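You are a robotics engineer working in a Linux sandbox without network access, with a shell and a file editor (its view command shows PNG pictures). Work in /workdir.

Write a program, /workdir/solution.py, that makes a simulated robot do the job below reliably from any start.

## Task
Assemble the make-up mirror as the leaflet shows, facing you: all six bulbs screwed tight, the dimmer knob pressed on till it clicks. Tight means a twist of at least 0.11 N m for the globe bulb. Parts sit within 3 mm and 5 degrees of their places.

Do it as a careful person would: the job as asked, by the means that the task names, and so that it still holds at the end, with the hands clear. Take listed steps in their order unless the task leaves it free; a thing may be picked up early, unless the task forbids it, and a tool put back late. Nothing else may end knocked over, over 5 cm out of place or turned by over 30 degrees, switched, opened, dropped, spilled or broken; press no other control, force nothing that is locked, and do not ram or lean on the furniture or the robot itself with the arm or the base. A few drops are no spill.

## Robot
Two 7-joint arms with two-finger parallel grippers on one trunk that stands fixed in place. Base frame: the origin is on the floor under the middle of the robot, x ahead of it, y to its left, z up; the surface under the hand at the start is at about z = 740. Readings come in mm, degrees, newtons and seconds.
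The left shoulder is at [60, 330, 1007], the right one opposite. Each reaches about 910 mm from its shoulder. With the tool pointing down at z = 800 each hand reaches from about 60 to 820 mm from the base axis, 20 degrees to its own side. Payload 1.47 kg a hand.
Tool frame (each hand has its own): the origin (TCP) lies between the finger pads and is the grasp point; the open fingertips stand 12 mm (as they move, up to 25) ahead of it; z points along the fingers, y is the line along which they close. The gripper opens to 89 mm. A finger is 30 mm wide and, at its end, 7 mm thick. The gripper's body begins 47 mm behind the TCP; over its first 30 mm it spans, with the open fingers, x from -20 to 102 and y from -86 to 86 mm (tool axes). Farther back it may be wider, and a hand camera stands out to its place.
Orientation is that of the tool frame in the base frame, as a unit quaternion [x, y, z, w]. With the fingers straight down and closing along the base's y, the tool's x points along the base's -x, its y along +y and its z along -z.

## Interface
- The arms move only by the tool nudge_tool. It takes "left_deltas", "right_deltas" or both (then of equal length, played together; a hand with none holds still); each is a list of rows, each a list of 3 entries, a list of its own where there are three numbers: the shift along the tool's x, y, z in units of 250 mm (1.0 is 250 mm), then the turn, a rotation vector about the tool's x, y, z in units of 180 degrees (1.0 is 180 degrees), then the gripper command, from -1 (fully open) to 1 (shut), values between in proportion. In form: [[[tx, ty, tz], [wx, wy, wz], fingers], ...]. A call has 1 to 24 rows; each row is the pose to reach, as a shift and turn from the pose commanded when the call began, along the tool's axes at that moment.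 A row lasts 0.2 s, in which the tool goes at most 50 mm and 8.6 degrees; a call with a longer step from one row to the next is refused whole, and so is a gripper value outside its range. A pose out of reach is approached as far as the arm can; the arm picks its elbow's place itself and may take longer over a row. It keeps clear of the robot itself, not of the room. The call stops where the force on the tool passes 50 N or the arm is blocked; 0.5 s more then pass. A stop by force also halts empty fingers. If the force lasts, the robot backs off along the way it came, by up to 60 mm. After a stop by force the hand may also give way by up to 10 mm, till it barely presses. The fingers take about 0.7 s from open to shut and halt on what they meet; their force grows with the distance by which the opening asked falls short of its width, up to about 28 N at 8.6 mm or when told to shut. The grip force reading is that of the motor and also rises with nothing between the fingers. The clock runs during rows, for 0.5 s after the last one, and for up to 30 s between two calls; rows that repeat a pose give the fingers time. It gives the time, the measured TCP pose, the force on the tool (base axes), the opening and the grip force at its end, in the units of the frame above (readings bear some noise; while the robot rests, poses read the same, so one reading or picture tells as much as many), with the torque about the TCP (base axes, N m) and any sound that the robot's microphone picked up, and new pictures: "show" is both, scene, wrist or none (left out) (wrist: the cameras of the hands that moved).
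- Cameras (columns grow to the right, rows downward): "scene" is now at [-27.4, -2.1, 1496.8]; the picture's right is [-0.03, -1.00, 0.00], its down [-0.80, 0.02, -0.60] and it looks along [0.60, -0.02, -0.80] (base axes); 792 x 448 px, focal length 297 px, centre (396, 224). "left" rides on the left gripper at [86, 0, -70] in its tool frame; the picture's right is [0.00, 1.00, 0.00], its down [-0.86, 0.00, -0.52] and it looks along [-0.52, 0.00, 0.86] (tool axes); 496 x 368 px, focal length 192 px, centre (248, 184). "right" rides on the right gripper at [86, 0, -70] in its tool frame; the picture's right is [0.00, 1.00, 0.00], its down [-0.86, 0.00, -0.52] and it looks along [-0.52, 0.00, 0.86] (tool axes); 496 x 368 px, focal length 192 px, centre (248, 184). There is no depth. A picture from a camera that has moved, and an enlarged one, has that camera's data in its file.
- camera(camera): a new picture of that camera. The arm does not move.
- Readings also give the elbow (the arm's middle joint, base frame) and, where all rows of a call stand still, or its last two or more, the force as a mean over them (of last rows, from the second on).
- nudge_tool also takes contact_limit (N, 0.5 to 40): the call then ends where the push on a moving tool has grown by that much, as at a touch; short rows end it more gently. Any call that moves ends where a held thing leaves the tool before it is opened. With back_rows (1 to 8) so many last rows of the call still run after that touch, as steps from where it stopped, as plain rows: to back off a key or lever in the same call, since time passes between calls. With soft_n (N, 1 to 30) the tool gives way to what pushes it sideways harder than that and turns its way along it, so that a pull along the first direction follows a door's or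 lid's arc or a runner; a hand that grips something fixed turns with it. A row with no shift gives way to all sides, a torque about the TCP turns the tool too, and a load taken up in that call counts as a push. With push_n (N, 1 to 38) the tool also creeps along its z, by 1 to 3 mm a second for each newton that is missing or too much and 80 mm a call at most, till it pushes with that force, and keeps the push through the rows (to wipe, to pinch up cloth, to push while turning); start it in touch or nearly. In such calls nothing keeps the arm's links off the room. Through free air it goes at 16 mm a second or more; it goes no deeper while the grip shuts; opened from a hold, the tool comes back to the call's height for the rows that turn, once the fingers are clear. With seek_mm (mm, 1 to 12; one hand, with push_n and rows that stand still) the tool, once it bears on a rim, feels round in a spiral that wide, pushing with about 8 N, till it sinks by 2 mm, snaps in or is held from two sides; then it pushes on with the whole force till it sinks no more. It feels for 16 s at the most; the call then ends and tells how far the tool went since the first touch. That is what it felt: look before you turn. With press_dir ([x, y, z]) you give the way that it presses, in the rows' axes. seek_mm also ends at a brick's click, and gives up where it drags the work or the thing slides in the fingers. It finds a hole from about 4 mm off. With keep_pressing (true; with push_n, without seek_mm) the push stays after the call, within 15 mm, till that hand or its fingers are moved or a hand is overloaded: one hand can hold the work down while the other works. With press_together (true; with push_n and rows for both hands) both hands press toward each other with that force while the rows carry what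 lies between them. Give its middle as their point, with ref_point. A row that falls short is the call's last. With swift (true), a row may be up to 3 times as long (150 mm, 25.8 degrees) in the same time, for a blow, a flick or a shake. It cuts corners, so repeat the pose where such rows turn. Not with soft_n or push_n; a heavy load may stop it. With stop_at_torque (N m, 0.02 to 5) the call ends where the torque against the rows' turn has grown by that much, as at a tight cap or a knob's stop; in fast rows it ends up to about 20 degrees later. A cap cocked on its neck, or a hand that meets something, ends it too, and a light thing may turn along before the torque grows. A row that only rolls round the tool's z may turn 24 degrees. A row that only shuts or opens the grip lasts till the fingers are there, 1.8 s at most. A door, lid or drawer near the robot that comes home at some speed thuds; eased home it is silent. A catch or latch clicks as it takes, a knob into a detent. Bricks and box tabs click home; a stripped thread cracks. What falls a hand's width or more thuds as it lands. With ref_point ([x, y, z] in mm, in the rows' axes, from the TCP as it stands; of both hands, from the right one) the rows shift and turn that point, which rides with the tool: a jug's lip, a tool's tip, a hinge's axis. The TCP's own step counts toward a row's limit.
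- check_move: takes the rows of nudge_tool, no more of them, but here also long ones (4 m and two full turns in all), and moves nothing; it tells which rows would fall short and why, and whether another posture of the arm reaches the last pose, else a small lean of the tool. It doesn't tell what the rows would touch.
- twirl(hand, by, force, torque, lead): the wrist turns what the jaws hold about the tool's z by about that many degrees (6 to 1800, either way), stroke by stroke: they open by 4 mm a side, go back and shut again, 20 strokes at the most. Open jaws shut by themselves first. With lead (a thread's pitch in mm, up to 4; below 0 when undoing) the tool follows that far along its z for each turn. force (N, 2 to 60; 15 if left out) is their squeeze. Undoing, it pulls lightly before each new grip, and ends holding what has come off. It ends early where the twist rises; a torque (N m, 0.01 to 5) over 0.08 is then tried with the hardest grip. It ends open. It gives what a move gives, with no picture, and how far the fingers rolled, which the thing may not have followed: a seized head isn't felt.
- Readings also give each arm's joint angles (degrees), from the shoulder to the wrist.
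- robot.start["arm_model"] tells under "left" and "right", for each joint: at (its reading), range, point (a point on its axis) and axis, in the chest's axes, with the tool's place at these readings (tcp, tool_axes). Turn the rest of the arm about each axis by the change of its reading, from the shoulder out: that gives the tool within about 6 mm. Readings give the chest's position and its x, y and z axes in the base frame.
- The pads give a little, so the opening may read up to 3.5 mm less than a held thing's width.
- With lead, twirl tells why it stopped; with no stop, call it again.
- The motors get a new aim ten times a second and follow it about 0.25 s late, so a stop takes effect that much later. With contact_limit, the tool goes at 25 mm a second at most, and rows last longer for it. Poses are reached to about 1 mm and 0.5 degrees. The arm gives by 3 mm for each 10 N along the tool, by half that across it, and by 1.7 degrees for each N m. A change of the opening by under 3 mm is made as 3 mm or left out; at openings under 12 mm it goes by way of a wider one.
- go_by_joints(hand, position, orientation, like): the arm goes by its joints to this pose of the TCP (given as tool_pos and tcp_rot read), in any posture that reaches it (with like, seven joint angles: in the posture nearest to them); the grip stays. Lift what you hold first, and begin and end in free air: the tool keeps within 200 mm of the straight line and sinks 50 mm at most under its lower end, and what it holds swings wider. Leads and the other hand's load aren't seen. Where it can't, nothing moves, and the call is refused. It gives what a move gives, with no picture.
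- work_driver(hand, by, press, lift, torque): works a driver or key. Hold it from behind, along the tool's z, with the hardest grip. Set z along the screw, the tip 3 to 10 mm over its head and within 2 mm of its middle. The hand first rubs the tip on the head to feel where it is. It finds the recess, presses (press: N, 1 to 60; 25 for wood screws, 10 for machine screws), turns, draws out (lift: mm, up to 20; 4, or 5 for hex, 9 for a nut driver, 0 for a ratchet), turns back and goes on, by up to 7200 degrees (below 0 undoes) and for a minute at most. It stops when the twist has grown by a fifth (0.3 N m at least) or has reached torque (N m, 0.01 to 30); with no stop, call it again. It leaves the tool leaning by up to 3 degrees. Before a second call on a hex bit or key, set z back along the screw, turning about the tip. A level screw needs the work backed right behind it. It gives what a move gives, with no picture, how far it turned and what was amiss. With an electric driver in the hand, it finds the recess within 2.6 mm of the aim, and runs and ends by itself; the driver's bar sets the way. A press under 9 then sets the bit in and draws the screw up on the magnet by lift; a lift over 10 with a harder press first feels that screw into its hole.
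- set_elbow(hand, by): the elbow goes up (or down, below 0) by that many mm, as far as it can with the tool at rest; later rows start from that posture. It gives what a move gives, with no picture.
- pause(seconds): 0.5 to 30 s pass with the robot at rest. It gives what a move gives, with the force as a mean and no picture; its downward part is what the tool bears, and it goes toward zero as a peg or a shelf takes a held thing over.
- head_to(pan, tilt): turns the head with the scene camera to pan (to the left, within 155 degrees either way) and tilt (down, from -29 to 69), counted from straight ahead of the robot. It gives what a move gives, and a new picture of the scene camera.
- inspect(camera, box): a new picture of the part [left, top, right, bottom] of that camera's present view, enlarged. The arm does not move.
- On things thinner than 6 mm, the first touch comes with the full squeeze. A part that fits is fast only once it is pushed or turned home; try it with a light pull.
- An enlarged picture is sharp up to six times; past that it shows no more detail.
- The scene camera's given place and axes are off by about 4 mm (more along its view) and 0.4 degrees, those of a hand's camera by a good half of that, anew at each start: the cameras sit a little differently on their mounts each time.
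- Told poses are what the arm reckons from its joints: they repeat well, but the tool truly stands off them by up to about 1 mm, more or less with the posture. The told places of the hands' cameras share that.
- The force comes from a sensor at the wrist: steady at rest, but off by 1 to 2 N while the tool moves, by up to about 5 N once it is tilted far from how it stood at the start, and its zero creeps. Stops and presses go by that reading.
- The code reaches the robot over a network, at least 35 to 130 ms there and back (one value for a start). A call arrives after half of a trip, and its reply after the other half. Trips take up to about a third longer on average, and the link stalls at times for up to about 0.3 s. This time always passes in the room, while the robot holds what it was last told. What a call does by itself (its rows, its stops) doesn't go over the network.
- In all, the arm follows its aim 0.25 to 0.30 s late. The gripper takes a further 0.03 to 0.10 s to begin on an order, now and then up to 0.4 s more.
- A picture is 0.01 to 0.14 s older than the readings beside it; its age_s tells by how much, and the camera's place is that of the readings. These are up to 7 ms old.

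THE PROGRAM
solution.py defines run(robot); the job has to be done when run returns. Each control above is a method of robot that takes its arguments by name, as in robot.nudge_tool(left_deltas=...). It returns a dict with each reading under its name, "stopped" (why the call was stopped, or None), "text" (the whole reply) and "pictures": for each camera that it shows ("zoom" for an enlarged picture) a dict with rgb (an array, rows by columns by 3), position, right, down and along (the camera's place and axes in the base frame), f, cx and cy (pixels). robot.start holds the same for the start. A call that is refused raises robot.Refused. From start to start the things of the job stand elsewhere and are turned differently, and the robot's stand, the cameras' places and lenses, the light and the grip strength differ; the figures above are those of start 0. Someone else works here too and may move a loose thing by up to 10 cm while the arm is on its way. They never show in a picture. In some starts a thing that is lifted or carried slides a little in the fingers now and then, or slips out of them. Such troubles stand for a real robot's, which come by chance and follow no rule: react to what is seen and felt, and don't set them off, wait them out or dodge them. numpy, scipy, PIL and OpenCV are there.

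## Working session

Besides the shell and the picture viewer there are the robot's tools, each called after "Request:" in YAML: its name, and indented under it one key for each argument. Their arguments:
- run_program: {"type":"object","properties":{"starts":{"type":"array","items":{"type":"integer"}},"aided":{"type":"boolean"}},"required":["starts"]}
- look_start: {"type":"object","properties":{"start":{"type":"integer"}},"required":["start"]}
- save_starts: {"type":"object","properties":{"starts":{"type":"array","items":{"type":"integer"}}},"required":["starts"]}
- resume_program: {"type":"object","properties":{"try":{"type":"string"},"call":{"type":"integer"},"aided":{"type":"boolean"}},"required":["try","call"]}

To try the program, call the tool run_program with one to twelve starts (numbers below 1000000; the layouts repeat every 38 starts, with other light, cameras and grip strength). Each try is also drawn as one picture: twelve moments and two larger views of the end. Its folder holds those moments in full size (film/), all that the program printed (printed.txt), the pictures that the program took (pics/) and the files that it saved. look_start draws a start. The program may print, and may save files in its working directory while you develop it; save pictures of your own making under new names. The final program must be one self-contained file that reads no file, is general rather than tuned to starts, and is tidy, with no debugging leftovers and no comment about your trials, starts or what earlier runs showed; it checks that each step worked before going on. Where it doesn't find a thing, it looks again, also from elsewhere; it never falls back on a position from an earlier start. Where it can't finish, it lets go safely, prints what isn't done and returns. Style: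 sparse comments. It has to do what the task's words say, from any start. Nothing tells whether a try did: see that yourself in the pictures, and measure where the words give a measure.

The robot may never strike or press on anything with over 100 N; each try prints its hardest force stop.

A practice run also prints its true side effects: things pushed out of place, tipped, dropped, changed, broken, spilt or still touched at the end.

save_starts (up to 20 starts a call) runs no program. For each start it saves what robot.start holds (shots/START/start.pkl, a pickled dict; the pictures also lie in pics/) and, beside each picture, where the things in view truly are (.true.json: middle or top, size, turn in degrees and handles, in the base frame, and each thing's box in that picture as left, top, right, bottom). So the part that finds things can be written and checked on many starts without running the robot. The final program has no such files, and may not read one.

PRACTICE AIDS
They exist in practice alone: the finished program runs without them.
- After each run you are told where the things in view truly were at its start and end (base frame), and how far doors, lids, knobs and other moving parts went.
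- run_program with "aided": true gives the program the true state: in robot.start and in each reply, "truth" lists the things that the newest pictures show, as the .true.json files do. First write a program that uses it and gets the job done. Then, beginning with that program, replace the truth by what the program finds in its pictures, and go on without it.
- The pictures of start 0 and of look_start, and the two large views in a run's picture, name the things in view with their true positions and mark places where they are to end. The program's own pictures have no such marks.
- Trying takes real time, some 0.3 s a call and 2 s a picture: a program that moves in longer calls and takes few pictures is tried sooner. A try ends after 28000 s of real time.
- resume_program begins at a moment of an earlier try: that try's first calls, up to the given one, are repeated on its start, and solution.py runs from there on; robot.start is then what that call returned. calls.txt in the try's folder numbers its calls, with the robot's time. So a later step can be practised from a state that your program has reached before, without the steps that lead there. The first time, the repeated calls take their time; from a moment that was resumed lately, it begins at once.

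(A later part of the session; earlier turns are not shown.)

View /workdir/runs/058_start29/film.png

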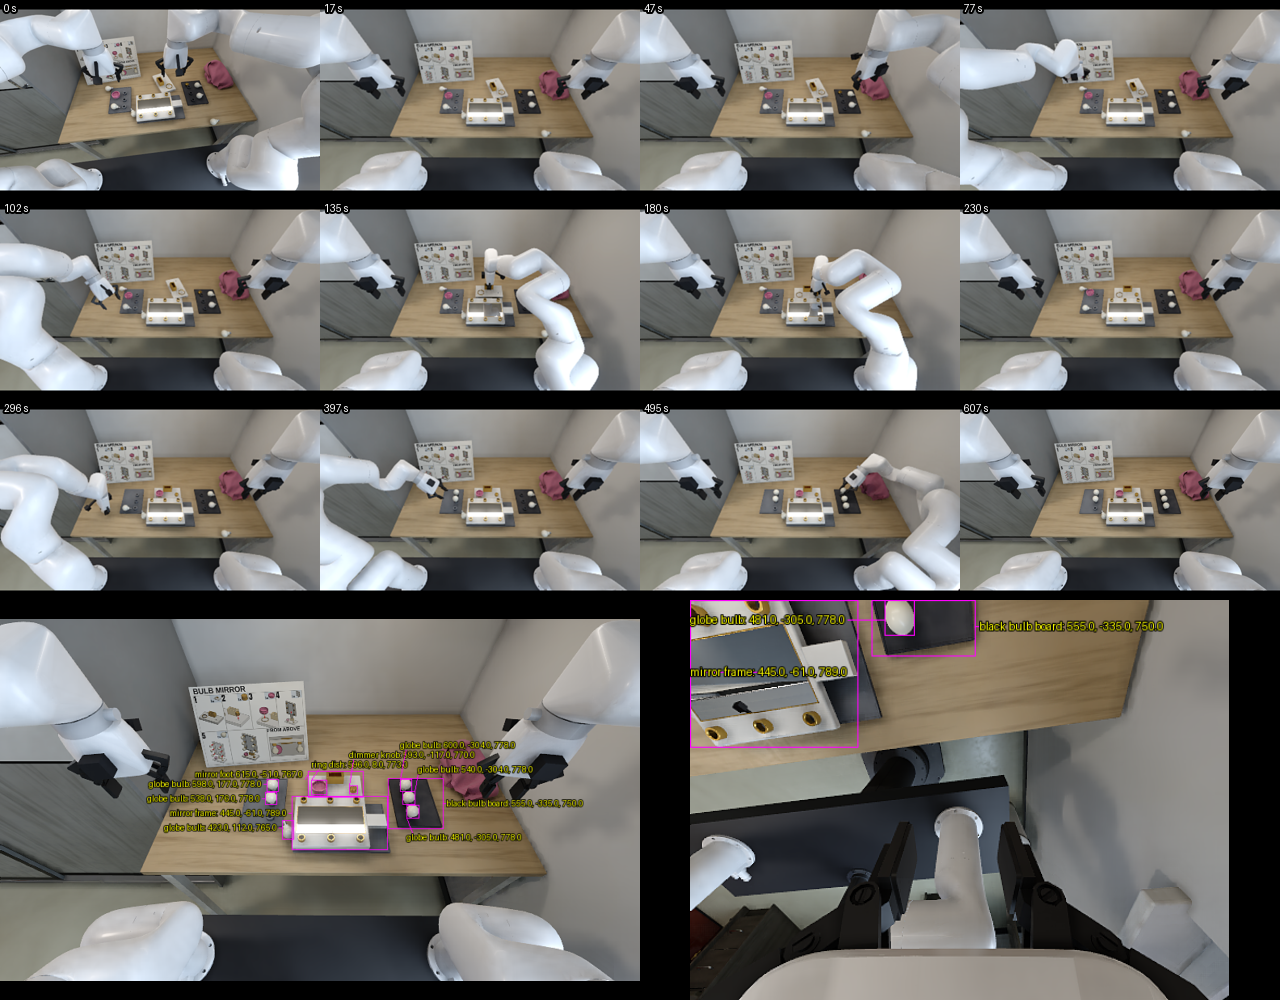

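View /workdir/runs/058_start35/film.png

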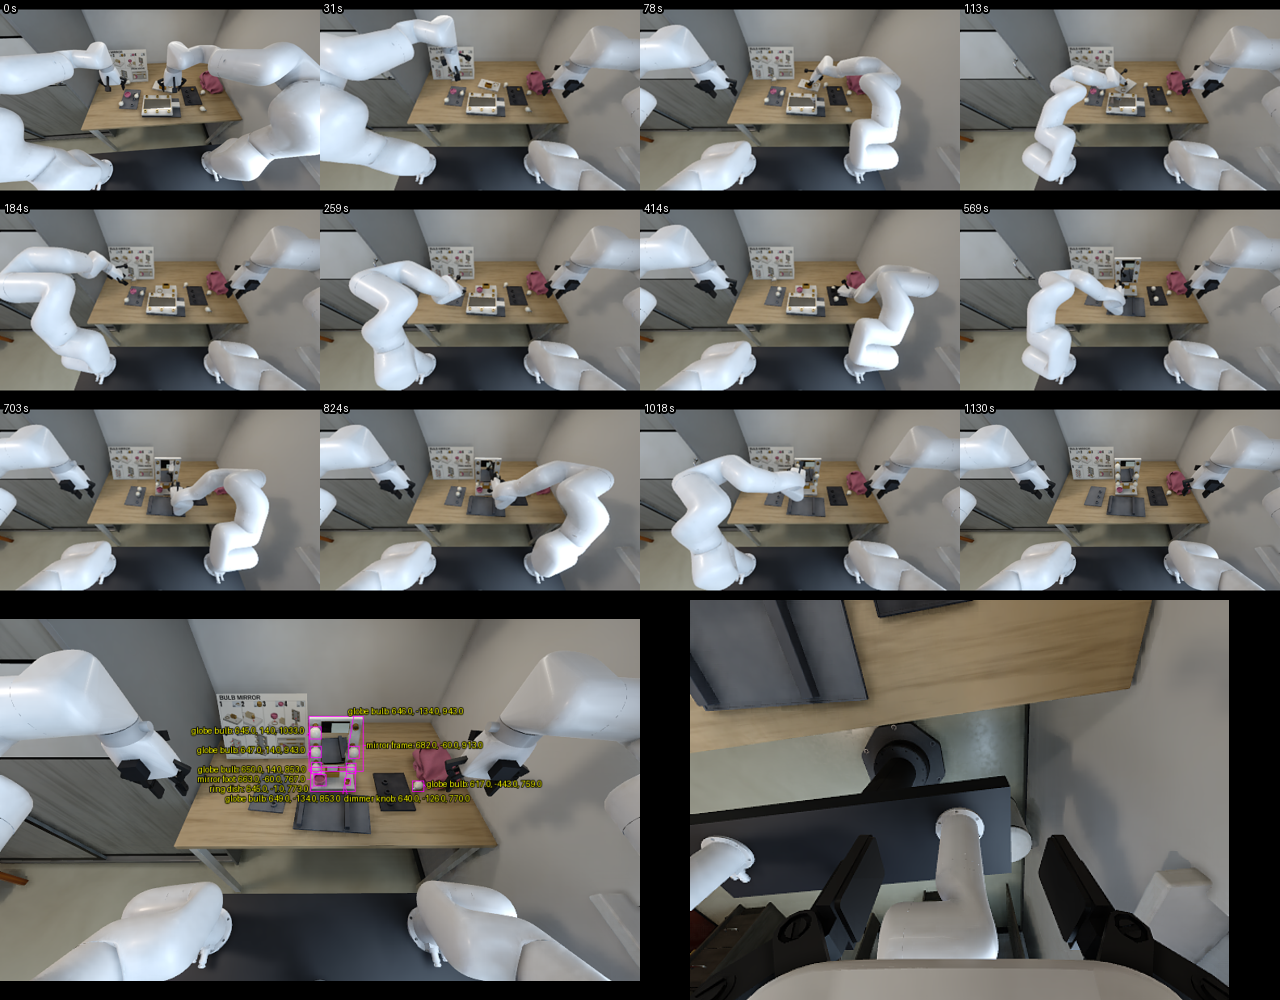

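```bash
cd /workdir; cat src/g_job.py
```

```text
# ---------------------------------------------------------------- the job

# How far ahead of the TCP a globe's centre is held: from the side, and end on.
SIDE_DEPTHS, END_DEPTH = (14, 17, 19.5), 8
# How steeply the hand comes at the lying frame's edge.
PITCH = 35
# The hand's tilt and roll as it takes a tumbled part, and how far it can then swing that before it meets the table.
TIPPING = (0, 0, 60), (20, 180, 58), (12, 0, 72), (35, 180, 73), (25, 0, 85), (48, 180, 86), (38, 0, 98), (60, 180, 98)
# How far a globe's centre stands out from the socket's mouth.
LOOSE, TIGHT = 37.8, 29.5
# The thread's lead in mm a degree, the degrees for which it surely runs free, and the twist to reach in N m.
LEAD, FREE_TURNS, TWIST = 2.25 / 360, 760, .19


def top_grasp(depth, side, over=0, lean=0):
    """A grasp of the frame's top edge."""
    return turn(X, lean, np.array([0, 120, -9.])) @ pointing((0, 144 - depth, over), -Y, side * X)


def lit(k):
    """The name of the bulb in a socket."""
    return f'bulb in socket {k}'


def facing(T, out, roll):
    """A pose on a thing's z axis that points back at it."""
    return T @ pointing(out * Z, -Z, Y) @ turn(Z, roll)


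class Job(Bench):

    def __init__(self, robot):
        super().__init__(robot)
        self.righted, self.raised, self.stand = False, None, None
        self.turned, self.tight, self.laid = {}, set(), set()

    def prepare(self):
        self.find_walls()
        self.survey()
        for arm in self.arms:
            if 'frame' not in self.places:
                self.search('frame')
            self.calibrate(arm)
            arm.park()
        self.calibrate_scene()
        self.forget('leaflet', 'rest')
        self.calibrated = True
        self.survey()
        self.sweep('bulb')

    # -- bulbs into the holders

    def lying(self):
        return [name for name in self.loose('bulb') if not self.holder_under(self.spot(name))]

    def stand_bulbs(self, chosen):
        """Stands the chosen bulbs in the holders, where the hand can take them end on."""
        waiting, arm = set(), None
        for _ in range(16):
            names = [name for name in chosen() if name not in waiting]
            if not names:
                return
            name = min(names, key=lambda n: (self.arm_for(n) is not arm, n not in self.seen, self.spot(n)[0]))
            arm = self.arm_for(name)
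            arm.other.park()
            point = self.spot(name)
            try:
                for away in (None, 90 * arm.sign, 180):
                    if name in self.places and name not in self.seen:
                        self.look_round(arm, point, away)
                if name in chosen():
                    self.stand_bulb(arm, name)
                    waiting = set()
            except Moved:
                continue
            except Cramped:
                if arm.held:
                    raise
                waiting.add(name)

    def crowding(self, point, *parts):
        """Whether a bulb here would hinder the taking of a part that is still loose."""
        for name in set(parts or SEATS) & set(self.places) - self.fitted:
            if name in ROUND and norm((self.spot(name) - point)[:2]) < ROUND[name][2] + 48:
                return True
            if name == 'frame':
                globe = Room({'globe': [(shift(point), (0, 0, 0), GLOBE)]})
                lanes = [between(way[:3], 15, 8) for way in self.frame_ways()]
                if all(globe.hand_clearance(lane, hand_balls(48)).min() < 5 for lane in lanes):
                    return True
        return False

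    def in_the_way(self, *parts):
        """The bulbs that hinder the taking of these parts, or that lie by the place of the foot."""
        return [name for name in self.loose('bulb') if self.crowding(self.spot(name), *parts) or
                (not parts or 'foot' in parts) and name in self.lying() and
                any(within(T, (150, 105), self.spot(name)) for T in (self.places.get('foot', self.stand), self.stand))]

    def free_spot(self, arm, name):
        """A roomy spot of the table for a thing, on an arm's side: (gap round it, point)."""
        spots = np.array([self.table + (x, arm.sign * y, 0) for x in range(90, 400, 30) for y in range(210, 500, 30)])
        gaps = self.room.clearance(spots[:, None] + 10 * Z, 0, (name, 'table'))
        gaps *= [not self.crowding(spot + GLOBE * Z) for spot in spots]
        i = np.argmax(np.minimum(gaps, 90) - .05 * norm(spots - (450, 330 * arm.sign, TABLE)))
        return gaps[i], spots[i]

    def bulb_places(self, arm, name, hinders):
        """(cost, pose) of a bulb stood in a free holder or, once, laid on a free spot."""
        places = []
        for holder in self.loose('holder'):
            T = bulb_at(self.spot(holder) + (BULB_TIP - 13) * Z, -Z)
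            across = self.arm_for(holder) is not arm
            skip = name, holder, 'table', *self.loose('board')
            gap = self.room.hand_clearance([T, shift(-20 * Z) @ T], as_balls(SHAPES['bulb']), skip)
            if gap.min() > 0 and not self.crowding(T[:3, 3]) and (self.in_a_row > 1 or not across):
                places += [(30 * across, T @ turn(Z, roll)) for roll in range(0, 360, 30)]
        gap, spot = self.free_spot(arm, name)
        if gap > 55 and name not in self.laid and (places or hinders):
            places += [(25, leaning(spot + (GLOBE + .5) * Z, 69, toward, roll))
                       for toward in (-45, 0, 45) for roll in range(0, 360, 30)]
        return places

    def place_costs(self, arm, name, places, grasps):
        poses = np.array([T for _, T in places])[None] @ np.array(grasps)[:, None]
        cost = np.array([c for c, _ in places]) + arm.strain(poses)
        ok = np.isfinite(cost) & (poses[..., 2, 2] < -.2) & (np.abs(poses[..., 2, 1]) < .55)
        gaps = np.full(cost.shape, -1.)
        gaps[ok] = self.roomy(poses[ok], 51, (name,))
        return cost + np.where(gaps > 1.5, np.maximum(0, 5 - gaps), np.inf)

    def stand_bulb(self, arm, name):
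        B, places = self.places[name], self.bulb_places(arm, name, name in self.in_the_way())
        base = yaw_of(pointing(B[:3, 3], Z, B[:3, 2] + 1e-6 * X))
        rolls = *range(-45, 46, 15), *range(135, 226, 15)
        aims = [leaning(B[:3, 3], tilt, base + toward, roll - toward) for tilt in (0, 15, 30, 42, 54)
                for toward in ((0, 30, -30, 60, -60, 90, -90, 180) if tilt else (0,)) for roll in rolls]
        poses = np.array([aims @ shift(0, 0, -depth) for depth in SIDE_DEPTHS])
        clear = self.grip_room(poses.reshape(-1, 4, 4), 2 * GLOBE, name).reshape(len(poses), -1) > .5
        grasps = inv(B) @ poses[clear & (clear.cumsum(0) == 1) & np.isfinite(arm.strain(poses))]
        grasps = grasps[np.abs(grasps[:, 2, 1]) < .72]
        if not len(grasps) or not places:
            raise Cramped('a bulb is hemmed in')
        axis = grasps[:, 2, :3]
        costs = self.place_costs(arm, name, places, grasps).min(1) + norm(grasps[:, :3, 3])
        costs += np.interp(np.abs(axis[:, 1]), (0, .52, .72), (0, 4, 25)) + 5 * (axis[:, 0] < 0) - 3 * axis[:, 2]
        self.take(arm, name, [(c, G, None) for c, G in zip(costs, grasps)], 2 * GLOBE, fit_bulb)
        self.lift(arm)
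        self.check_hold(arm, 2 * GLOBE, fit_carried)
        costs = self.place_costs(arm, name, places, [arm.grasp])[0]
        ends = [T @ arm.grasp for _, T in places]
        ways = [(c, [shift(0, 0, 60) @ P, P, P @ shift(0, 0, -65)]) for c, P in zip(costs, ends)]
        T = places[arm.reach(ways)][1]
        holder = self.holder_under(T[:3, 3])
        self.check_hold(arm, 2 * GLOBE, fit_carried)
        arm.move(shift(0, 0, 17) @ T @ arm.grasp, step=20, settle=1)
        if not holder:
            arm.move(T @ arm.grasp, step=2, settle=1, contact_limit=2.5)
        elif not arm.insert(T, -Z, 7):
            raise Trouble('a bulb does not go into its holder')
        self.release(arm, 51)
        self.note(name, T)
        if not holder:
            self.seen.discard(name)
            self.laid.add(name)
            return
        share, B = fit_limb(arm.camera.look(T[:3, 3], 48), T)
        if share < .45 or not self.holder_under(B[:3, 3]):
            raise Trouble('a bulb does not stay in its holder')
```

```bash
cd /workdir; cat src/f_bench.py
```

```text
# ---------------------------------------------------------------- the bench

def leaning(point, tilt, toward, roll):
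    """A pose at a point whose z points down, leaning toward a heading."""
    return shift(point) @ turn(Z, toward) @ turn(Y, 180 - tilt) @ turn(Z, roll)


class Bench:
    """The robot at its table: what stands where, and the ways to look, take and put."""

    def __init__(self, robot):
        self.robot, self.state = robot, robot.start
        self.room = Room({'mast': [(shift(-80, 0, 1100), (90, 70, 500), 0)],
                          'behind': [(shift(-768, 0, 1000), (500, 2000, 2000), 0)],
                          'table': [(shift(0, 0, TABLE - 500), (2000, 2000, 500), 0)]})
        self.left, self.right = self.arms = Arm(self, 'left'), Arm(self, 'right')
        self.left.other, self.right.other = self.right, self.left
        self.scene, self.table, self.calibrated = None, None, False
        self.places, self.fitted, self.seen, self.empty = {}, set(), set(), []
        self.count = self.setbacks = self.in_a_row = self.snaps = 0

    def call(self, name, **arguments):
        self.state = {**self.state, **getattr(self.robot, name)(**arguments)}
        self.snaps += 'heard: snap' in self.state['text']
        return self.state

    def note(self, name, T):
        self.places[name] = T
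        self.room.things[name] = [(T @ S, half, r) for S, half, r in SHAPES[name.split()[0]]]
        for part in self.fitted & set(SEATS) if name == 'foot' else ():
            self.note(part, T @ SEATS[part])

    def add(self, kind, T):
        self.count += 1
        self.note(f'{kind} {self.count}', T)
        return f'{kind} {self.count}'

    def forget(self, *names):
        for name in names:
            self.places.pop(name, None)
            self.room.things.pop(name, None)

    def loose(self, kind):
        return [name for name in self.places if name.startswith(kind) and name not in self.fitted]

    def missing(self, kind):
        return sum(name.startswith(kind) for name in self.places) < (6 if kind == 'bulb' else 1)

    def spot(self, name):
        return self.places[name][:3, 3]

    @property
    def bearer(self):
        """The arm that holds the frame, if any."""
        return next((arm for arm in self.arms if arm.held == 'frame'), None)

    def arm_for(self, name):
        """The arm on whose side of the table a thing lies."""
        return self.left if self.spot(name)[1] > self.table[1] else self.right

    def free(self, point, *names):
        """Whether a point lies over the table and not over the large things."""
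        areas = {'frame': (0, (96, 118)), 'foot': (0, (98, 55)), 'leaflet': (300, (305, 240))}
        return (abs(point[1] - self.table[1]) < TABLE_HALF - 15 and point[0] > self.table[0] - 40 and
                not any(within(self.places[n] @ shift(x, 0, 0), half, point) for n, (x, half) in areas.items()
                        if n in self.places and n not in names and self.places[n][2, 2] > .9))

    def screened(self, picture, point):
        """Whether the dish or the standing frame, which mirrors things, lies on the line of sight to a point."""
        way = point + unit(picture.pose[:3, 3] - point) * np.arange(-30, 600, 5)[:, None]
        screens = [('dish', (0, 0, -13), (18, 18, 18))]
        if 'frame' in self.fitted:
            screens.append(('frame', (0, 0, 30), (100, 122, 45)))
        return any((np.abs(apply(inv(self.places[name]), way) - middle) < half).all(1).any()
                   for name, middle, half in screens if name in self.places)

    def on_foot(self, point):
        """Whether a point lies over the foot's plate and not over its block."""
        T = self.places.get('foot')
        return T is not None and within(T, (98, 55), point) and not within(T @ shift(SLOT), (40, 24), point)

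    def on_frame(self, point):
        T = self.places.get('frame')
        return T is not None and T[2, 2] > .9 and within(T, (96, 118), point)

    def decoy(self, picture, point):
        """Whether a point is seen in line with one of the frame's sockets or with a place that proved empty."""
        sockets = list(apply(self.places['frame'], SOCKETS - 6 * Z)) if 'frame' in self.places else []
        return any(norm(picture.project(p) - picture.project(point)) < 16 * picture.scale(p)
                   for p in sockets + self.empty)

    def floor(self, point):
        if self.on_frame(point):
            return FRAME_TOP
        if self.on_foot(point):
            return FOOT_TOP
        if 'rest' in self.places and within(self.places['rest'] @ shift(0, -35, 0), (97, 157), point):
            return REST_TOP
        on_board = any(within(self.places[name], (110, 75), point) for name in self.loose('board'))
        return BOARD_TOP if on_board else TABLE

    # -- the scene camera

    def find_walls(self):
        self.call('head_to', pan=0, tilt=52)
        self.scene = Camera(self, 'scene', lambda: np.eye(4))
        self.table = find_table(Picture(self.scene.lens, self.scene))
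        x, y = self.table[:2]
        self.room.things['walls'] = [(shift(0, y - TABLE_HALF - 485, 1000), (2000, 500, 2000), 0),
                                     (shift(x + TABLE_DEPTH + 470, 0, 1000), (500, 2000, 2000), 0),
                                     (shift(x + 660, y + TABLE_HALF + 485, 1000), (500, 500, 2000), 0)]

    def calibrate_scene(self):
        """Finds how the scene camera sits, from the frame as the hands' cameras have placed it."""
        F = self.places['frame']
        picture = self.scene.look(apply(F, SOCKETS), 45)
        seen = match(picture, frame_outline, [F @ turn(Z, a) for a in (-1, 0, 1)], 50)[1]
        a, b = apply(inv(picture.told), [seen[:3, 3], F[:3, 3]])
        self.scene.mount = np.r_[.3 * (b - a * b[2] / a[2]), .7 * np.degrees(np.cross(unit(a), unit(b)))]
        if fit([picture], frame_outline, F, (.3, .3, .3, .05, .05, .1), 6, mount=(4, 4, 8, .4, .4, .4))[0] < .6:
            raise Trouble('the scene camera does not see the frame well')

    def survey(self):
        """Draws both arms back and notes everything that isn't fitted yet."""
        for arm in self.arms:
            arm.park()
        centre, reach = self.table + (330, 0, 0), 700
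        picture = self.scene.overview([self.table + (x, y, 0) for x in (-30, 680) for y in (-570, 570)])
        if 'leaflet' not in self.places:
            self.room.things['cloth'] = find_cloth(picture, centre, reach)
            score, T = find_leaflet(picture, centre, 400)
            if score > .6:
                self.note('leaflet', T)
        if 'frame' not in self.fitted and not self.bearer:
            self.note_frame(picture, centre, reach)
        self.note_foot(picture, centre, reach)
        self.note_boards(picture, centre, reach)
        if 'dish' in self.fitted and 'foot' in self.places:
            if match(picture, dish_outline, [self.places['dish']], 4)[0] < .25:
                self.fitted.remove('dish')
        for name in ROUND:
            if name not in self.fitted and not self.note_round(name, picture, centre, reach):
                self.forget(name)
        self.note_globes(picture, centre, reach)

    def note_frame(self, picture, centre, reach):
        """Finds the lying frame and, if it has shifted, its rest."""
        score, T = find_frame(picture, centre, reach, self.calibrated)
        if score < .5:
            return self.forget('frame')
        self.note('frame', T)
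        rest = self.places.get('rest', T)
        if norm((T - rest)[:3, 3]) > 2.5:
            share, found = best(find_rest(picture, T, near) for near in (rest, flat(*T[:2, 3], FRAME_REST, yaw_of(T))))
            rest = found if share > .6 else rest
        self.note('rest', rest)

    def note_foot(self, picture, centre, reach):
        """Finds the foot, unless it still stands where it was put."""
        if 'foot' in self.fitted or 'frame' in self.fitted:
            share, T = fit_foot(picture, self.places['foot'])
            if share > .4 and norm(T[:3, 3] - self.spot('foot')) < 4:
                return
        if 'frame' in self.fitted:
            guesses = [self.places['foot'] @ turn(Z, a) for a in range(-30, 31, 3)]
            share, T = fit_foot(picture, match(picture, foot_outline, guesses, 120, 4)[1])
            if share > .4:
                self.note('foot', T)
            return
        self.fitted.discard('foot')
        score, T = find_foot(picture, centre, reach, lambda p: self.free(p, 'foot'))
        if score > .5:
            self.note('foot', T)
        else:
            self.forget('foot')

    def note_boards(self, picture, centre, reach):
        rest = self.places.get('rest', shift(0, 0, 0)) @ shift(0, -35, 0)
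        for _, T in find_boards(picture, centre, reach, lambda p: self.free(p) and not within(rest, (105, 165), p)):
            known = [name for name in self.loose('board') if norm(self.spot(name) - T[:3, 3]) < 150]
            if known:
                self.move_board(known[0], T @ turn(Z, 180 * (T[:3, 0] @ self.places[known[0]][:3, 0] < 0)))
            elif len(self.loose('board')) < 2:
                self.add('board', T)
                for mouth in holders_on(picture, T):
                    self.add('holder', shift(mouth))

    def holders_of(self, board):
        """A board's holders, with their places on it."""
        T = self.places[board]
        return {name: apply(inv(T), self.spot(name))
                for name in self.loose('holder') if within(T, (110, 75), self.spot(name))}

    def move_board(self, board, T):
        for name, mouth in self.holders_of(board).items():
            self.note(name, shift(apply(T, mouth)))
        self.note(board, T)

    def note_round(self, name, picture, centre, reach):
        """Finds the knob or the dish on the table or, failing that, on the foot or the lying frame."""
        outline, height, grounds = ROUND[name][0], ROUND[name][3], [(level(centre, BOARD_TOP), reach, self.free)]
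        for thing, top, span, over in (('foot', FOOT_TOP, 110, self.on_foot), ('frame', FRAME_TOP, 150, self.on_frame)):
            if thing in self.places:
                grounds.append((level(self.spot(thing), top), span, over))
        for ground, span, over in grounds:
            score, T = find_round(picture, name, ground, span, lambda p: over(p) and not self.decoy(picture, p))
            if score > .6:
                T = shift(picture.on_plane(picture.project(T[:3, 3]), (self.floor(T[:3, 3]) + height) * Z))
                self.note(name, settle(picture, outline, T, 0)[1])
                return True
        return False

    def note_globes(self, picture, centre, reach):
        """Notes the bulbs in view, and keeps those that may be hidden while any are missing."""
        known = [self.places[name] for name in self.loose('bulb')]
        self.forget(*self.loose('bulb'))
        for score, T in find_globes(picture, centre, reach, self.free):
            point = T[:3, 3]
            if self.screened(picture, point) or score < .75 and fit_globe(self.scene.look(point, 30), point)[0] < .5:
                continue
            standing = picture.on_plane(picture.project(point), (BOARD_TOP + BULB_TIP) * Z)
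            if all(norm((standing - self.spot(h))[:2]) > 12 for h in self.loose('holder')):
                standing = picture.on_plane(picture.project(point), (self.floor(point) + GLOBE) * Z)
            self.add('bulb', bulb_at(standing, -Z))
        for T in known:
            if self.missing('bulb') and all(norm(self.spot(name) - T[:3, 3]) > 35 for name in self.loose('bulb')):
                self.add('bulb', T)

    # -- the hand cameras

    def calibrate(self, arm):
        """Finds how a hand's camera sits, from three views of the frame with the wrist rolled."""
        F = self.places['frame']
        middle = apply(F, 25 * Z)
        toward = yaw_of(pointing(middle, Z, middle - arm.chain.points[1]))
        ways = [(tilt, [leaning(middle, tilt, toward, roll + sense * d) @ shift(0, 0, -215) for d in (0, 100, 200)])
                for tilt in (0, 15, 30) for roll in range(0, 360, 60) for sense in (1, -1)]
        views = [(tilt / 10 + arm.strain(poses[0]), poses) for tilt, poses in ways]
        pictures = []
        first, second, _ = views[arm.reach(views)][1]
        for _ in range(3):
            if pictures:
                arm.roll(rotvec(inv(first) @ second)[2])
            pictures.append(arm.camera.look(apply(F, SOCKETS), 35))
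        score, F = find_frame(pictures[0], middle, 110)
        arm.camera.mount = np.zeros(6)
        share = 0
        if score > .4:
            share, F = fit(pictures, frame_outline, F, (8, 8, .3, .1, .1, 2), 8, mount=(2.5, 2.5, 5, .25, .25, .25))
        if share < .65:
            arm.camera.mount = np.zeros(6)
            raise Trouble(f'the {arm.side} camera does not see the frame well')
        self.note('frame', F)

    def hover(self, arm, point, distance=250, away=None):
        """Brings the hand's camera over a point."""
        toward = yaw_of(pointing(point, Z, point - arm.chain.points[1])) if away is None else away
        views = [(tilt / 12, leaning(point, tilt, toward, roll) @ shift(0, 0, -distance) @ inv(arm.camera.offset))
                 for tilt in ((0, 15, 30) if away is None else (20, 30)) for roll in range(0, 360, 30)]
        arm.reach([(cost + arm.strain(T), [T]) for cost, T in views], width=89)

    def look_round(self, arm, point, away=None, reach=125):
        """Looks down on a point and notes anew the loose things near it."""
        self.hover(arm, point, away=away)
        picture = arm.camera.look(point, reach + 25)
        for name in self.loose('board'):
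            if norm(self.spot(name) - point) < reach + 110:
                self.check_board(arm, name, picture)
        for name in ROUND:
            if name in self.loose(name) and norm(self.spot(name) - point) < reach:
                self.note_round(name, picture, self.spot(name), 110)
        known = {name: self.places[name] for name in self.loose('bulb')}
        self.forget(*[name for name, T in known.items() if norm((T[:3, 3] - point)[:2]) < reach - 30])
        for _, T in find_globes(picture, point, reach, self.free):
            share, centre = fit_globe(picture, T[:3, 3])
            if share < .5 or not -6 < centre[2] - TABLE - GLOBE < 60 or self.screened(picture, centre):
                continue
            close = arm.camera.look(centre, 48)
            centre = fit_globe(close, centre)[1]
            sure, T = True, bulb_at(centre, -Z)
            if not self.holder_under(centre):
                sure, T = find_base(close, centre, self.floor(centre))
            same = [name for name, K in known.items() if norm(K[:3, 3] - centre) < 30]
            name = same[0] if same else self.add('bulb', T)
            self.note(name, known[name] if name in self.seen and not sure else T)
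            if sure:
                self.seen.add(name)
        return picture

    def check_board(self, arm, name, picture):
        """Follows a board, with its holders, to where a picture shows it past the fingers and the things on it."""
        T, fingers = self.places[name], hand_balls(arm.opening)
        eye, fingers = picture.eye(T), fingers[fingers[:, 2] > -70]
        holders = [holder_outline(eye - mouth) + np.r_[mouth, np.zeros(9)] for mouth in self.holders_of(name).values()]
        rows = np.vstack([board_outline(eye)] + holders)
        covers = [(apply(arm.pose, sphere[:3]), sphere[3]) for sphere in fingers]
        covers += [(self.spot(thing), radius)
                   for kind, radius in (('bulb', GLOBE), ('knob', 15), ('dish', 32)) for thing in self.loose(kind)]
        for centre, radius in covers:
            sight, edges = apply(inv(T), centre) - eye, rows[:, :3] - eye
            rows = rows[norm(unit(edges) - unit(sight)) > radius / norm(sight) + 4 / norm(edges)]
        if len(picture.trace(rows, T)[0]) < 25:
            return
        for span, enough in ((10, .55), (45, .9)):
            guesses = T, match(picture, lambda eye: rows, [T @ turn(Z, a) for a in range(-3, 4)], span)[1]
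            share, found = max((settle(picture, lambda eye: rows, guess) for guess in guesses),
                               key=lambda f: f[0] - .2 * norm(f[1][:3, 3] - T[:3, 3]) / span)
            if share > enough:
                return self.move_board(name, found)

    def holder_under(self, centre):
        mouth = centre - (BULB_TIP - 13) * Z
        return next((name for name in self.loose('holder') if norm((self.spot(name) - mouth) / (13, 13, 6)) < 1), None)

    # -- taking and putting

    def roomy(self, poses, width, skip=(), up=(14, 30, 50)):
        """The least gap that the hand keeps on its ways to each of these poses: along its z, and from above."""
        poses = np.asarray(poses)
        lanes = [poses @ shift(0, 0, -back) for back in (0, 12, 25, 45, 70)] + [shift(0, 0, z) @ poses for z in up]
        gaps = np.full(len(poses), 200.)
        for lane in lanes:
            clear = gaps > 0
            gaps[clear] = np.minimum(gaps[clear], self.room.hand_clearance(lane[clear], hand_balls(width), skip))
        return gaps

    def grip_room(self, poses, size, name):
        """The least gap that the hand keeps as it comes to a thing and shuts on it."""
        return np.minimum(self.roomy(poses, size + 11), self.room.hand_clearance(poses, hand_balls(size), (name,)))

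    def hidden(self, arm, poses, name):
        """Whether something stands between a thing and the hand's camera in each of these poses."""
        eyes = (poses @ arm.camera.offset)[:, :3, 3]
        sights = self.spot(name) + (eyes - self.spot(name))[:, None] * np.linspace(.1, .6, 9)[:, None]
        skip = name, 'table', *self.loose('board'), *self.loose('holder'), *self.fitted & set(SEATS)
        return self.room.clearance(sights, 0, skip) < 9

    def take(self, arm, name, grasps, size, refit, view=48, square=False, spare=.5, slack=4):
        """Grips a thing by the best of (cost, grasp in its own frame, poses it is to pass); gives that one's index."""
        width, T = size + 11, self.places[name]
        poses = T @ np.array([grasp[1] for grasp in grasps])
        gaps, blind = self.grip_room(poses, size, name), self.hidden(arm, poses @ shift(0, 0, -70), name)
        costs = arm.strain(poses) + np.where(gaps > spare, np.maximum(0, 4 - gaps), np.inf) + 5 * blind
        index = arm.reach([(c + cost, [P @ shift(0, 0, -70), P] + [S @ G for S in then or [shift(0, 0, 55) @ T]])
                           for c, P, (cost, G, then) in zip(costs, poses, grasps)], width=width)
        share, found = refit(arm.camera.look(T[:3, 3], view), T)
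        if blind[index] and share < .6:
            found = T
        elif share < .45 or norm(found[:3, 3] - T[:3, 3]) > 14:
            self.seen.discard(name)
            raise Moved(f'the {name.split()[0]} is not where it was')
        self.note(name, found)
        moved = found @ inv(T)
        P = (moved if square else shift(found[:3, 3] - T[:3, 3]) @ turn(Z, rotvec(moved)[2], T[:3, 3])) @ poses[index]
        arm.move(P @ shift(0, 0, -32))
        if arm.move(P, step=5, settle=1, contact_limit=5):
            if norm((P - arm.pose)[:3, 3]) > 4:
                raise Trouble(f'the fingers met something by the {name.split()[0]}')
            arm.move(shift(0, 0, 1.5) @ arm.pose, settle=1)
        if abs(arm.grip(0) - size + 1.5) > slack:
            arm.grip(width)
            raise Trouble(f'the fingers missed the {name.split()[0]}')
        arm.held, arm.grasp, arm.source = name, inv(found) @ arm.pose, found
        self.forget(name)
        return index

    def lift(self, arm):
        """Lifts the held thing, at first slanting away from what overhangs it."""
        def way(aside):
            return [shift(aside + up * Z) @ arm.pose for up in (13, 55)]

        def gap(aside):
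            return min(0, self.room.hand_clearance(between([arm.pose, *way(aside)], 5, 8)[1:], arm.balls()).min())

        asides = [0 * Z] + [14 * spoke for spoke in spokes(8) if not self.holder_under(arm.load[:3, 3])]
        arm.move(*way(max(asides, key=lambda aside: gap(aside) - norm(aside) / 7)), step=20, settle=1)

    def check_hold(self, arm, size, refit):
        """Looks how the held thing sits in the fingers."""
        picture = arm.camera.look(arm.load[:3, 3], size / 2 + 28)
        share, T = refit(picture, arm.load)
        if arm.held in ROUND and (share < .7 or norm((T - arm.load)[:3, 3]) > 2):
            slid = [refit(picture, arm.pose @ shift(x, 0, z) @ inv(arm.grasp))
                    for x in (-5, 0, 5) for z in range(-6, 7, 3)]
            share, T = max(slid, key=lambda f: f[0] - .008 * norm((f[1] - arm.load)[:3, 3]))
        if abs(arm.opening - size + 1.5) > 5:
            raise Slipped(f'the {arm.held.split()[0]} left the fingers')
        if share > .45:
            arm.grasp = inv(T) @ arm.pose
        if share > .7 and arm.held.startswith('bulb'):
            self.centre(arm)

    def centre(self, arm):
        """Trims the camera's mount by a held globe, which lies midway between the fingers."""
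        off = .7 * np.clip(inv(arm.grasp)[1, 3], -1, 1)
        arm.camera.mount = arm.camera.mount + off * np.array([-1.62, 0, 0, 0, .31, 0])
        arm.grasp = arm.grasp @ shift(0, off, 0)

    def release(self, arm, width, back=65):
        name, T = arm.held, arm.load
        arm.grip(width)
        arm.held = None
        self.note(name, T)
        arm.move(arm.pose @ shift(0, 0, -back), step=25)
```

```bash
cd /workdir; sed -n 1,110p src/i_frame.py; echo ......; cat src/j_bulbs.py
```

```text
    # -- 4: the frame

    def frame_ways(self):
        """The two ways of the hand to the top edge of the lying frame, and on up."""
        ends = [self.places['frame'] @ top_grasp(16, side, 11, PITCH) for side in (-1, 1)]
        return [[shift(70 * Z) @ G @ shift(-50 * Z), G @ shift(-30 * Z), G, shift(170 * Z) @ G @ shift(60 * Z)]
                for G in ends]

    def frame_askew(self):
        off = inv(self.places['rest']) @ self.places['frame']
        return norm((off[:3, 3] - 2 * Y) / (25, 5, 4)) > 1 or norm(rotvec(off) / (1.5, 1.5, 6)) > 1

    def reseat_frame(self, arm):
        """Draws the frame back into its place on the rest, by a socket that goes ahead."""
        F, goal = self.places['frame'], self.places['rest'] @ shift(0, 2, 0)
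        ahead = apply(inv(F), goal[:3, 3]) + 30 * F[2, :3] * (-1, -1, 0)
        grasps = [(-s[:2] @ unit(ahead[:2]) / 15, facing(shift(s), tip_depth(23) - 13, roll), [goal])
                  for s in SOCKETS for roll in range(0, 360, 30)]

        def refit(picture, T):
            socket = min(SOCKETS, key=lambda s: norm(apply(T, s) - arm.pose[:3, 3]))
            share, M = fit([picture], mouth_outline, T @ shift(socket), (4, 4, 1, 0, 0, 0), 3)
            return share, M @ shift(-socket)

        self.take(arm, 'frame', grasps, 23, refit, 130)
        arm.held, end = None, goal @ arm.grasp
        over = shift(0, 0, 6) @ end
        lifted = shift(0, 0, over[2, 3] - arm.pose[2, 3]) @ arm.pose
        if not arm.move(lifted, over, step=6, swing=2, settle=1, contact_limit=12):
            arm.move(end, step=2, settle=1)
        arm.grip(34)
        arm.move(shift(0, 0, 70) @ arm.pose, step=25)
        self.survey()
        if 'frame' not in self.places or self.frame_askew():
            raise Trouble('the frame lies askew on its rest')

    def raise_frame(self, arm):
        """Takes the frame by its top edge, tips it up on its tongue, takes it deeper and lifts it."""
        F, ways, width = self.places['frame'], self.frame_ways(), 48

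        def tipped(degrees):
            T = turn(F[:3, 0], min(degrees, 17), apply(F, (0, -100, -9))) @ F
            return turn(F[:3, 0], max(degrees - 17, 0), apply(T, TONGUE_END - 9 * Z)) @ T

        def cost(way):
            lane, balls = between(way[:3], 15, 8), hand_balls(width)
            if self.room.hand_clearance(lane, balls, ('frame',)).min() <= 0:
                return np.inf
            return 4 * max(0, 10 - self.room.hand_clearance(lane, balls, ('frame', 'rest')).min())

        side = (-1, 1)[arm.reach([(cost(way), way) for way in ways], width=width)]
        picture = arm.camera.look(apply(F, SOCKETS), 20)
        share, F = settle(picture, frame_outline, F)
        if share < .4:
            raise Trouble('the frame is not where it was')
        G = F @ top_grasp(16, side, 11, PITCH)
        arm.move(G @ shift(0, 0, -30), settle=1)
        if arm.move(G, step=6, settle=1, contact_limit=6):
            raise Trouble('the fingers met something by the frame')
        share, T = settle(self.scene.look(apply(F, SOCKETS), 30), frame_outline, F)
        if share < .3 or norm((T - F)[:3, 3]) > 5:
            raise Trouble('the frame is not where it was')
        if not 26 < arm.grip(0) < 40:
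            arm.grip(width)
            raise Trouble('the fingers missed the frame')
        arc = [G] + [tipped(a) @ top_grasp(18, side, 0, PITCH - a) for a in (6, 12, 17, 23, 29, PITCH)]
        arm.move(*arc[1:], step=15, settle=1)
        arm.grip(26)
        arm.move(arm.pose @ shift(0, 0, 36), step=10, settle=1)
        if not 14 < arm.grip(0) < 24:
            raise Trouble('the frame left the fingers')
        arm.held, arm.grasp = 'frame', top_grasp(54, side)
        self.raised = arm.side, arm.grasp, arc
        self.forget('frame')
        arm.move(shift(0, 0, 90) @ arm.pose, step=15, settle=1)

    def lay_frame(self):
        """Lays the frame back on its rest, the way it was raised."""
        side, grasp, arc = self.raised
        arm = getattr(self, side)
        if arm is not self.bearer:
            self.hand_over(arm.other, [grasp])
        stand = arc[-1] @ shift(0, 0, 36) @ inv(grasp) @ arm.grasp
        arm.travel(shift(0, 0, 90) @ stand, stand, step=25)
        arm.move(shift(0, 0, 10) @ stand, step=20)
        arm.move(stand, step=2, contact_limit=3)
        arm.grip(26)
        arm.move(arc[-1], step=10, settle=1)
        arm.grip(0)
        arm.move(*arc[-2::-1], step=15, settle=1)
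        self.release(arm, 48)
        self.note('frame', self.places['rest'])
        self.survey()

    def see_frame(self, camera, T, doubt=(6, 6, 6, 3, 3, 3)):
        picture = camera.look(apply(T, [*SOCKETS, TONGUE_END]), 30)
        guess = match(picture, frame_outline, [T @ turn(Z, a) for a in range(-8, 9)], 20)[1]
        return best(fit([picture], frame_outline, G, doubt, 4) for G in (T, guess))

    def check_frame(self, arm, doubt):
        """Looks how the frame hangs in the fingers."""
        if not 14 < arm.opening < 25:
            raise Slipped('the frame left the fingers')
        share, T = self.see_frame(self.scene, arm.load, doubt)
        if share < .45:
            raise Trouble('the frame is not seen in the fingers')
        arm.grasp = inv(T) @ arm.pose
        return T

......

    # -- 5: the bulbs

    def fetch_bulb(self, arm, name):
        """Takes a standing bulb end on and draws it out of its holder."""
        floor = self.spot(self.holder_under(self.spot(name))) - 13 * Z

        def refit(picture, T):
            share, centre = fit_globe(picture, match(picture, globe_outline, [shift(T[:3, 3])], 12, 1)[1][:3, 3])
            aside = norm((centre - floor)[:2])
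            return share * (aside < 13), pointing(centre, floor - centre if aside > 3.5 else -Z, T[:3, 0])

        self.note(name, bulb_at(level(self.spot(name), floor[2] + BULB_TIP), -Z))
        grasps = [(0, turn(Z, roll) @ shift(0, 0, -END_DEPTH), None) for roll in range(0, 360, 15)]
        self.take(arm, name, grasps, 2 * GLOBE, refit, square=True)
        taken = arm.pose
        arm.move(taken @ shift(0, 0, -20), taken @ shift(0, 0, -70), step=20, settle=1)
        self.check_bulb(arm)
        arm.source = taken @ inv(arm.grasp)

    def check_bulb(self, arm):
        """Looks how a bulb held end on sits in the fingers."""
        picture = arm.camera.look(apply(arm.load, [0 * Z, 22 * Z]), 27)
        share, B = fit_held(picture, arm.load)
        if abs(arm.opening - 2 * GLOBE + 1.5) > 5:
            raise Slipped('the bulb left the fingers')
        if share < .45:
            raise Trouble('the bulb is not seen in the fingers')
        arm.grasp = inv(pointing(B[:3, 3], B[:3, 2], arm.pose[:3, 0])) @ arm.pose

    def socket(self, k, mouth=None):
        """A socket's pose; a seen mouth tells how the frame leans in its slot."""
        if mouth is None:
            return self.places['frame'] @ shift(SOCKETS[k])
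        M = self.places['foot'] @ SEATS['frame'] @ shift(SOCKETS[k])
        lean = np.degrees((apply(inv(M), mouth)[2] + 1) / (SOCKETS[k] - TONGUE_END)[1])
        M = pose(mouth, (M @ turn(X, np.clip(lean, -2.3, 2.3)))[:3, :3])
        self.note('frame', M @ shift(-SOCKETS[k]))
        return M

    def face_socket(self, arm, k, grasp, width=None):
        """Brings the hand before a socket, with room for long strokes; gives their first roll and their span."""
        M, rolls = self.socket(k), np.arange(0, 675, 15)
        gaps = self.roomy([facing(M, TIGHT + END_DEPTH, roll) for roll in rolls], 50, ('frame', lit(k)), ())
        sweeps = [(first, span, gaps[(rolls >= first) & (rolls <= first + span)].min())
                  for span in (300, 255, 210, 165, 135, 105) for first in rolls[:24]]
        ways = [(3000 / span + max(0, 12 - gap) / 3 if gap > 4 else np.inf,
                 [facing(M, out, first + share * span) @ grasp
                  for out, share in ((85, 0), (LOOSE, 0), (LOOSE, .5), (TIGHT, 1))])
                for first, span, gap in sweeps]
        return sweeps[arm.reach(ways, width=width)][:2]

    def see_socket(self, arm, k):
        M = self.socket(k)
        picture = arm.camera.look(M[:3, 3], 32)
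        M = match(picture, mouth_outline, [M @ shift(0, 0, out) for out in (0, -6, 6, -12, 12)], 12, 1)[1]
        share, M = fit([picture], mouth_outline, M, (4, 4, 6, 0, 0, 0), 1.5)
        if share < .55:
            raise Trouble('a socket is not where it was')
        return self.socket(k, M[:3, 3])

    def standing_out(self, arm):
        """How far the held globe is seen to stand out from the socket."""
        share, out = fit_collar(arm.camera.look(apply(arm.load, LOOSE * Z), 26), arm.load)
        return out if share > .5 else np.nan

    def start_thread(self, arm, k, first, span):
        """Sets the held bulb into a socket and turns it till the thread holds it against a light pull."""
        for push in (1, 1.5, 2, 2.5):
            M = self.see_socket(arm, k)
            self.check_bulb(arm)
            if angle(arm.grasp[:3, 2], Z) > 9:
                raise Trouble('the bulb sits askew in the fingers')
            axis = inv(arm.grasp)
            arm.move(facing(M, 44, first) @ arm.grasp, step=15, settle=1)
            arm.move(facing(M, LOOSE - push, first) @ arm.grasp, step=1.5, settle=1, contact_limit=4)
            if not self.standing_out(arm) > LOOSE + 1.5:
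                start = arm.pose
                cocked = arm.roll(span, span * LEAD, 8, axis, stop_at_torque=.12)
                before, turned = self.standing_out(arm), rolled(start, arm.pose)
                if not cocked:
                    resisted = arm.move(arm.pose @ shift(0, 0, -2.5), step=1.25, settle=1, contact_limit=4)
                    least, most = max(before - 1.5, TIGHT + 2), min(before + 1.5, LOOSE - .3)
                    if resisted or least < self.standing_out(arm) < most:
                        return turned
                arm.roll(-turned, -turned * LEAD, 8, axis)
            if arm.move(facing(M, 50, first) @ arm.grasp, step=2, contact_limit=4):
                return 0
            arm.move(facing(M, 85, first) @ arm.grasp, settle=1)
        raise Trouble('a bulb does not catch in its socket')

    def regrip(self, arm, k, first):
        """Shuts the open fingers on a globe that sits in its socket."""
        out = max(TIGHT, LOOSE - self.turned[k] * LEAD)
        B = facing(self.socket(k), out, first)
        share, B = fit_limb(arm.camera.look(B[:3, 3], 34), B, 12)
        if share < .55:
            self.see_socket(arm, k)
            del self.turned[k]
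            self.fitted.remove(lit(k))
            self.forget(lit(k))
            raise Slipped('a bulb fell out of its socket')
        B = facing(self.socket(k, apply(B, out * Z)), out, first)
        self.note(lit(k), B)
        arm.move(B @ shift(0, 0, -END_DEPTH), step=15, settle=1)
        idle = arm.twist
        if abs(arm.grip(0) - 2 * GLOBE + 1.5) > 4:
            raise Trouble('the fingers missed a bulb')
        return idle

    def tighten(self, arm, k, first, span):
        """Turns a started bulb stroke by stroke, at last in small steps, till it holds the twist."""
        seated = self.turned[k] > FREE_TURNS + 150
        for _ in range(20):
            idle, start = self.regrip(arm, k, first), arm.pose
            for pace, end in ((22, min(span, FREE_TURNS - self.turned[k])), (8, span)):
                rest = end - rolled(start, arm.pose)
                if rest > 2 * pace and not seated:
                    seated = arm.roll(rest, rest * LEAD, pace, stop_at_torque=.12)
            steps = 0
            while seated and rolled(start, arm.pose) < span and idle - arm.twist < TWIST:
                arm.roll(3, pace=3)
                steps += 1
                seated = steps < 3 or idle - arm.twist > .06
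            held, turned = arm.twist, rolled(start, arm.pose)
            self.turned[k] += turned
            arm.grip(49)
            if arm.twist - held > TWIST - .02 and self.turned[k] > FREE_TURNS:
                self.tight.add(k)
                arm.move(arm.pose @ shift(0, 0, -65), step=25)
                return
            seated = seated or arm.twist - held > .09
            arm.roll(-turned)
        raise Trouble('a bulb does not come tight')

    def install_bulb(self):
        """Screws in one more bulb."""
        for k in set(self.turned) - self.tight:
            arm = self.arms[k % 2]
            arm.other.park()
            return self.tighten(arm, k, *self.face_socket(arm, k, shift(0, 0, -END_DEPTH), 49))
        name = self.next_bulb()
        arm = self.arm_for(name)
        k = max(set(range(6)) - self.tight, key=lambda k: (self.arms[k % 2] is arm, k))
        self.fetch_bulb(arm, name)
        first, span = self.face_socket(arm, k, arm.grasp)
        start = facing(self.socket(k), 0, first)
        self.turned[k] = self.start_thread(arm, k, first, span)
        self.fitted.add(lit(k))
        self.note(lit(k), arm.load)
        arm.grip(49)
        arm.held = None
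        arm.roll(-rolled(start, arm.pose))
        self.tighten(arm, k, first, span)

    def frame_lean(self):
        """How far the middle of the finished frame stands ahead of its place."""
        seat = self.places['foot'] @ SEATS['frame']
        picture = self.scene.look(apply(seat, SOCKETS + TIGHT * Z), 35)
        share, T = fit([picture], lamps_outline, seat @ shift(TONGUE_END), (1, .5, 1, 3, 1.5, 1), 8)
        if share < .5:
            raise Trouble('the mirror is not where it was')
        return apply(inv(seat) @ T, -TONGUE_END)[2]

    def right_frame(self):
        """The bulbs tip the frame forward; tipped back, its tongue slides to the slot's front wall and holds it up."""
        arm = self.arm_for('foot')
        for push, limit in ((12, 1.5), (14, 3), (15, 3)):
            self.survey()
            if self.frame_lean() < limit:
                break
            top = self.places['foot'] @ SEATS['frame'] @ shift(0, 112, 9)
            pokes = np.array([facing(top, tip_depth(0), roll) for roll in range(0, 360, 15)])
            gaps = self.roomy(pokes @ shift(0, 0, push), 0, ('frame',), ())
            ways = [(max(0, 20 - gap) if gap > 8 else np.inf, [P @ shift(0, 0, -90), P]) for P, gap in zip(pokes, gaps)]
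            P = pokes[arm.reach(ways, width=0)]
            arm.move(P @ shift(0, 0, -18), step=25, settle=1)
            arm.move(P @ shift(0, 0, push), step=3, settle=1, contact_limit=6)
            arm.move(P @ shift(0, 0, -12), step=2)
            arm.move(P @ shift(0, 0, -90), step=25)
        self.righted = True

    def next_bulb(self):
        """The name of a bulb that stands in a holder and has been looked at."""
        for _ in range(6):
            if not self.loose('bulb'):
                self.search('bulb')
            self.stand_bulbs(self.lying)
            standing = [name for name in self.loose('bulb') if name not in self.lying()]
            if not standing:
                break
            name = min(standing, key=lambda n: (self.arm_for(n).parked, self.spot(n)[0]))
            arm = self.arm_for(name)
            arm.other.park()
            if name in self.seen:
                return name
            self.look_round(arm, self.spot(name))
        raise Trouble('no bulb can be taken end on')
```

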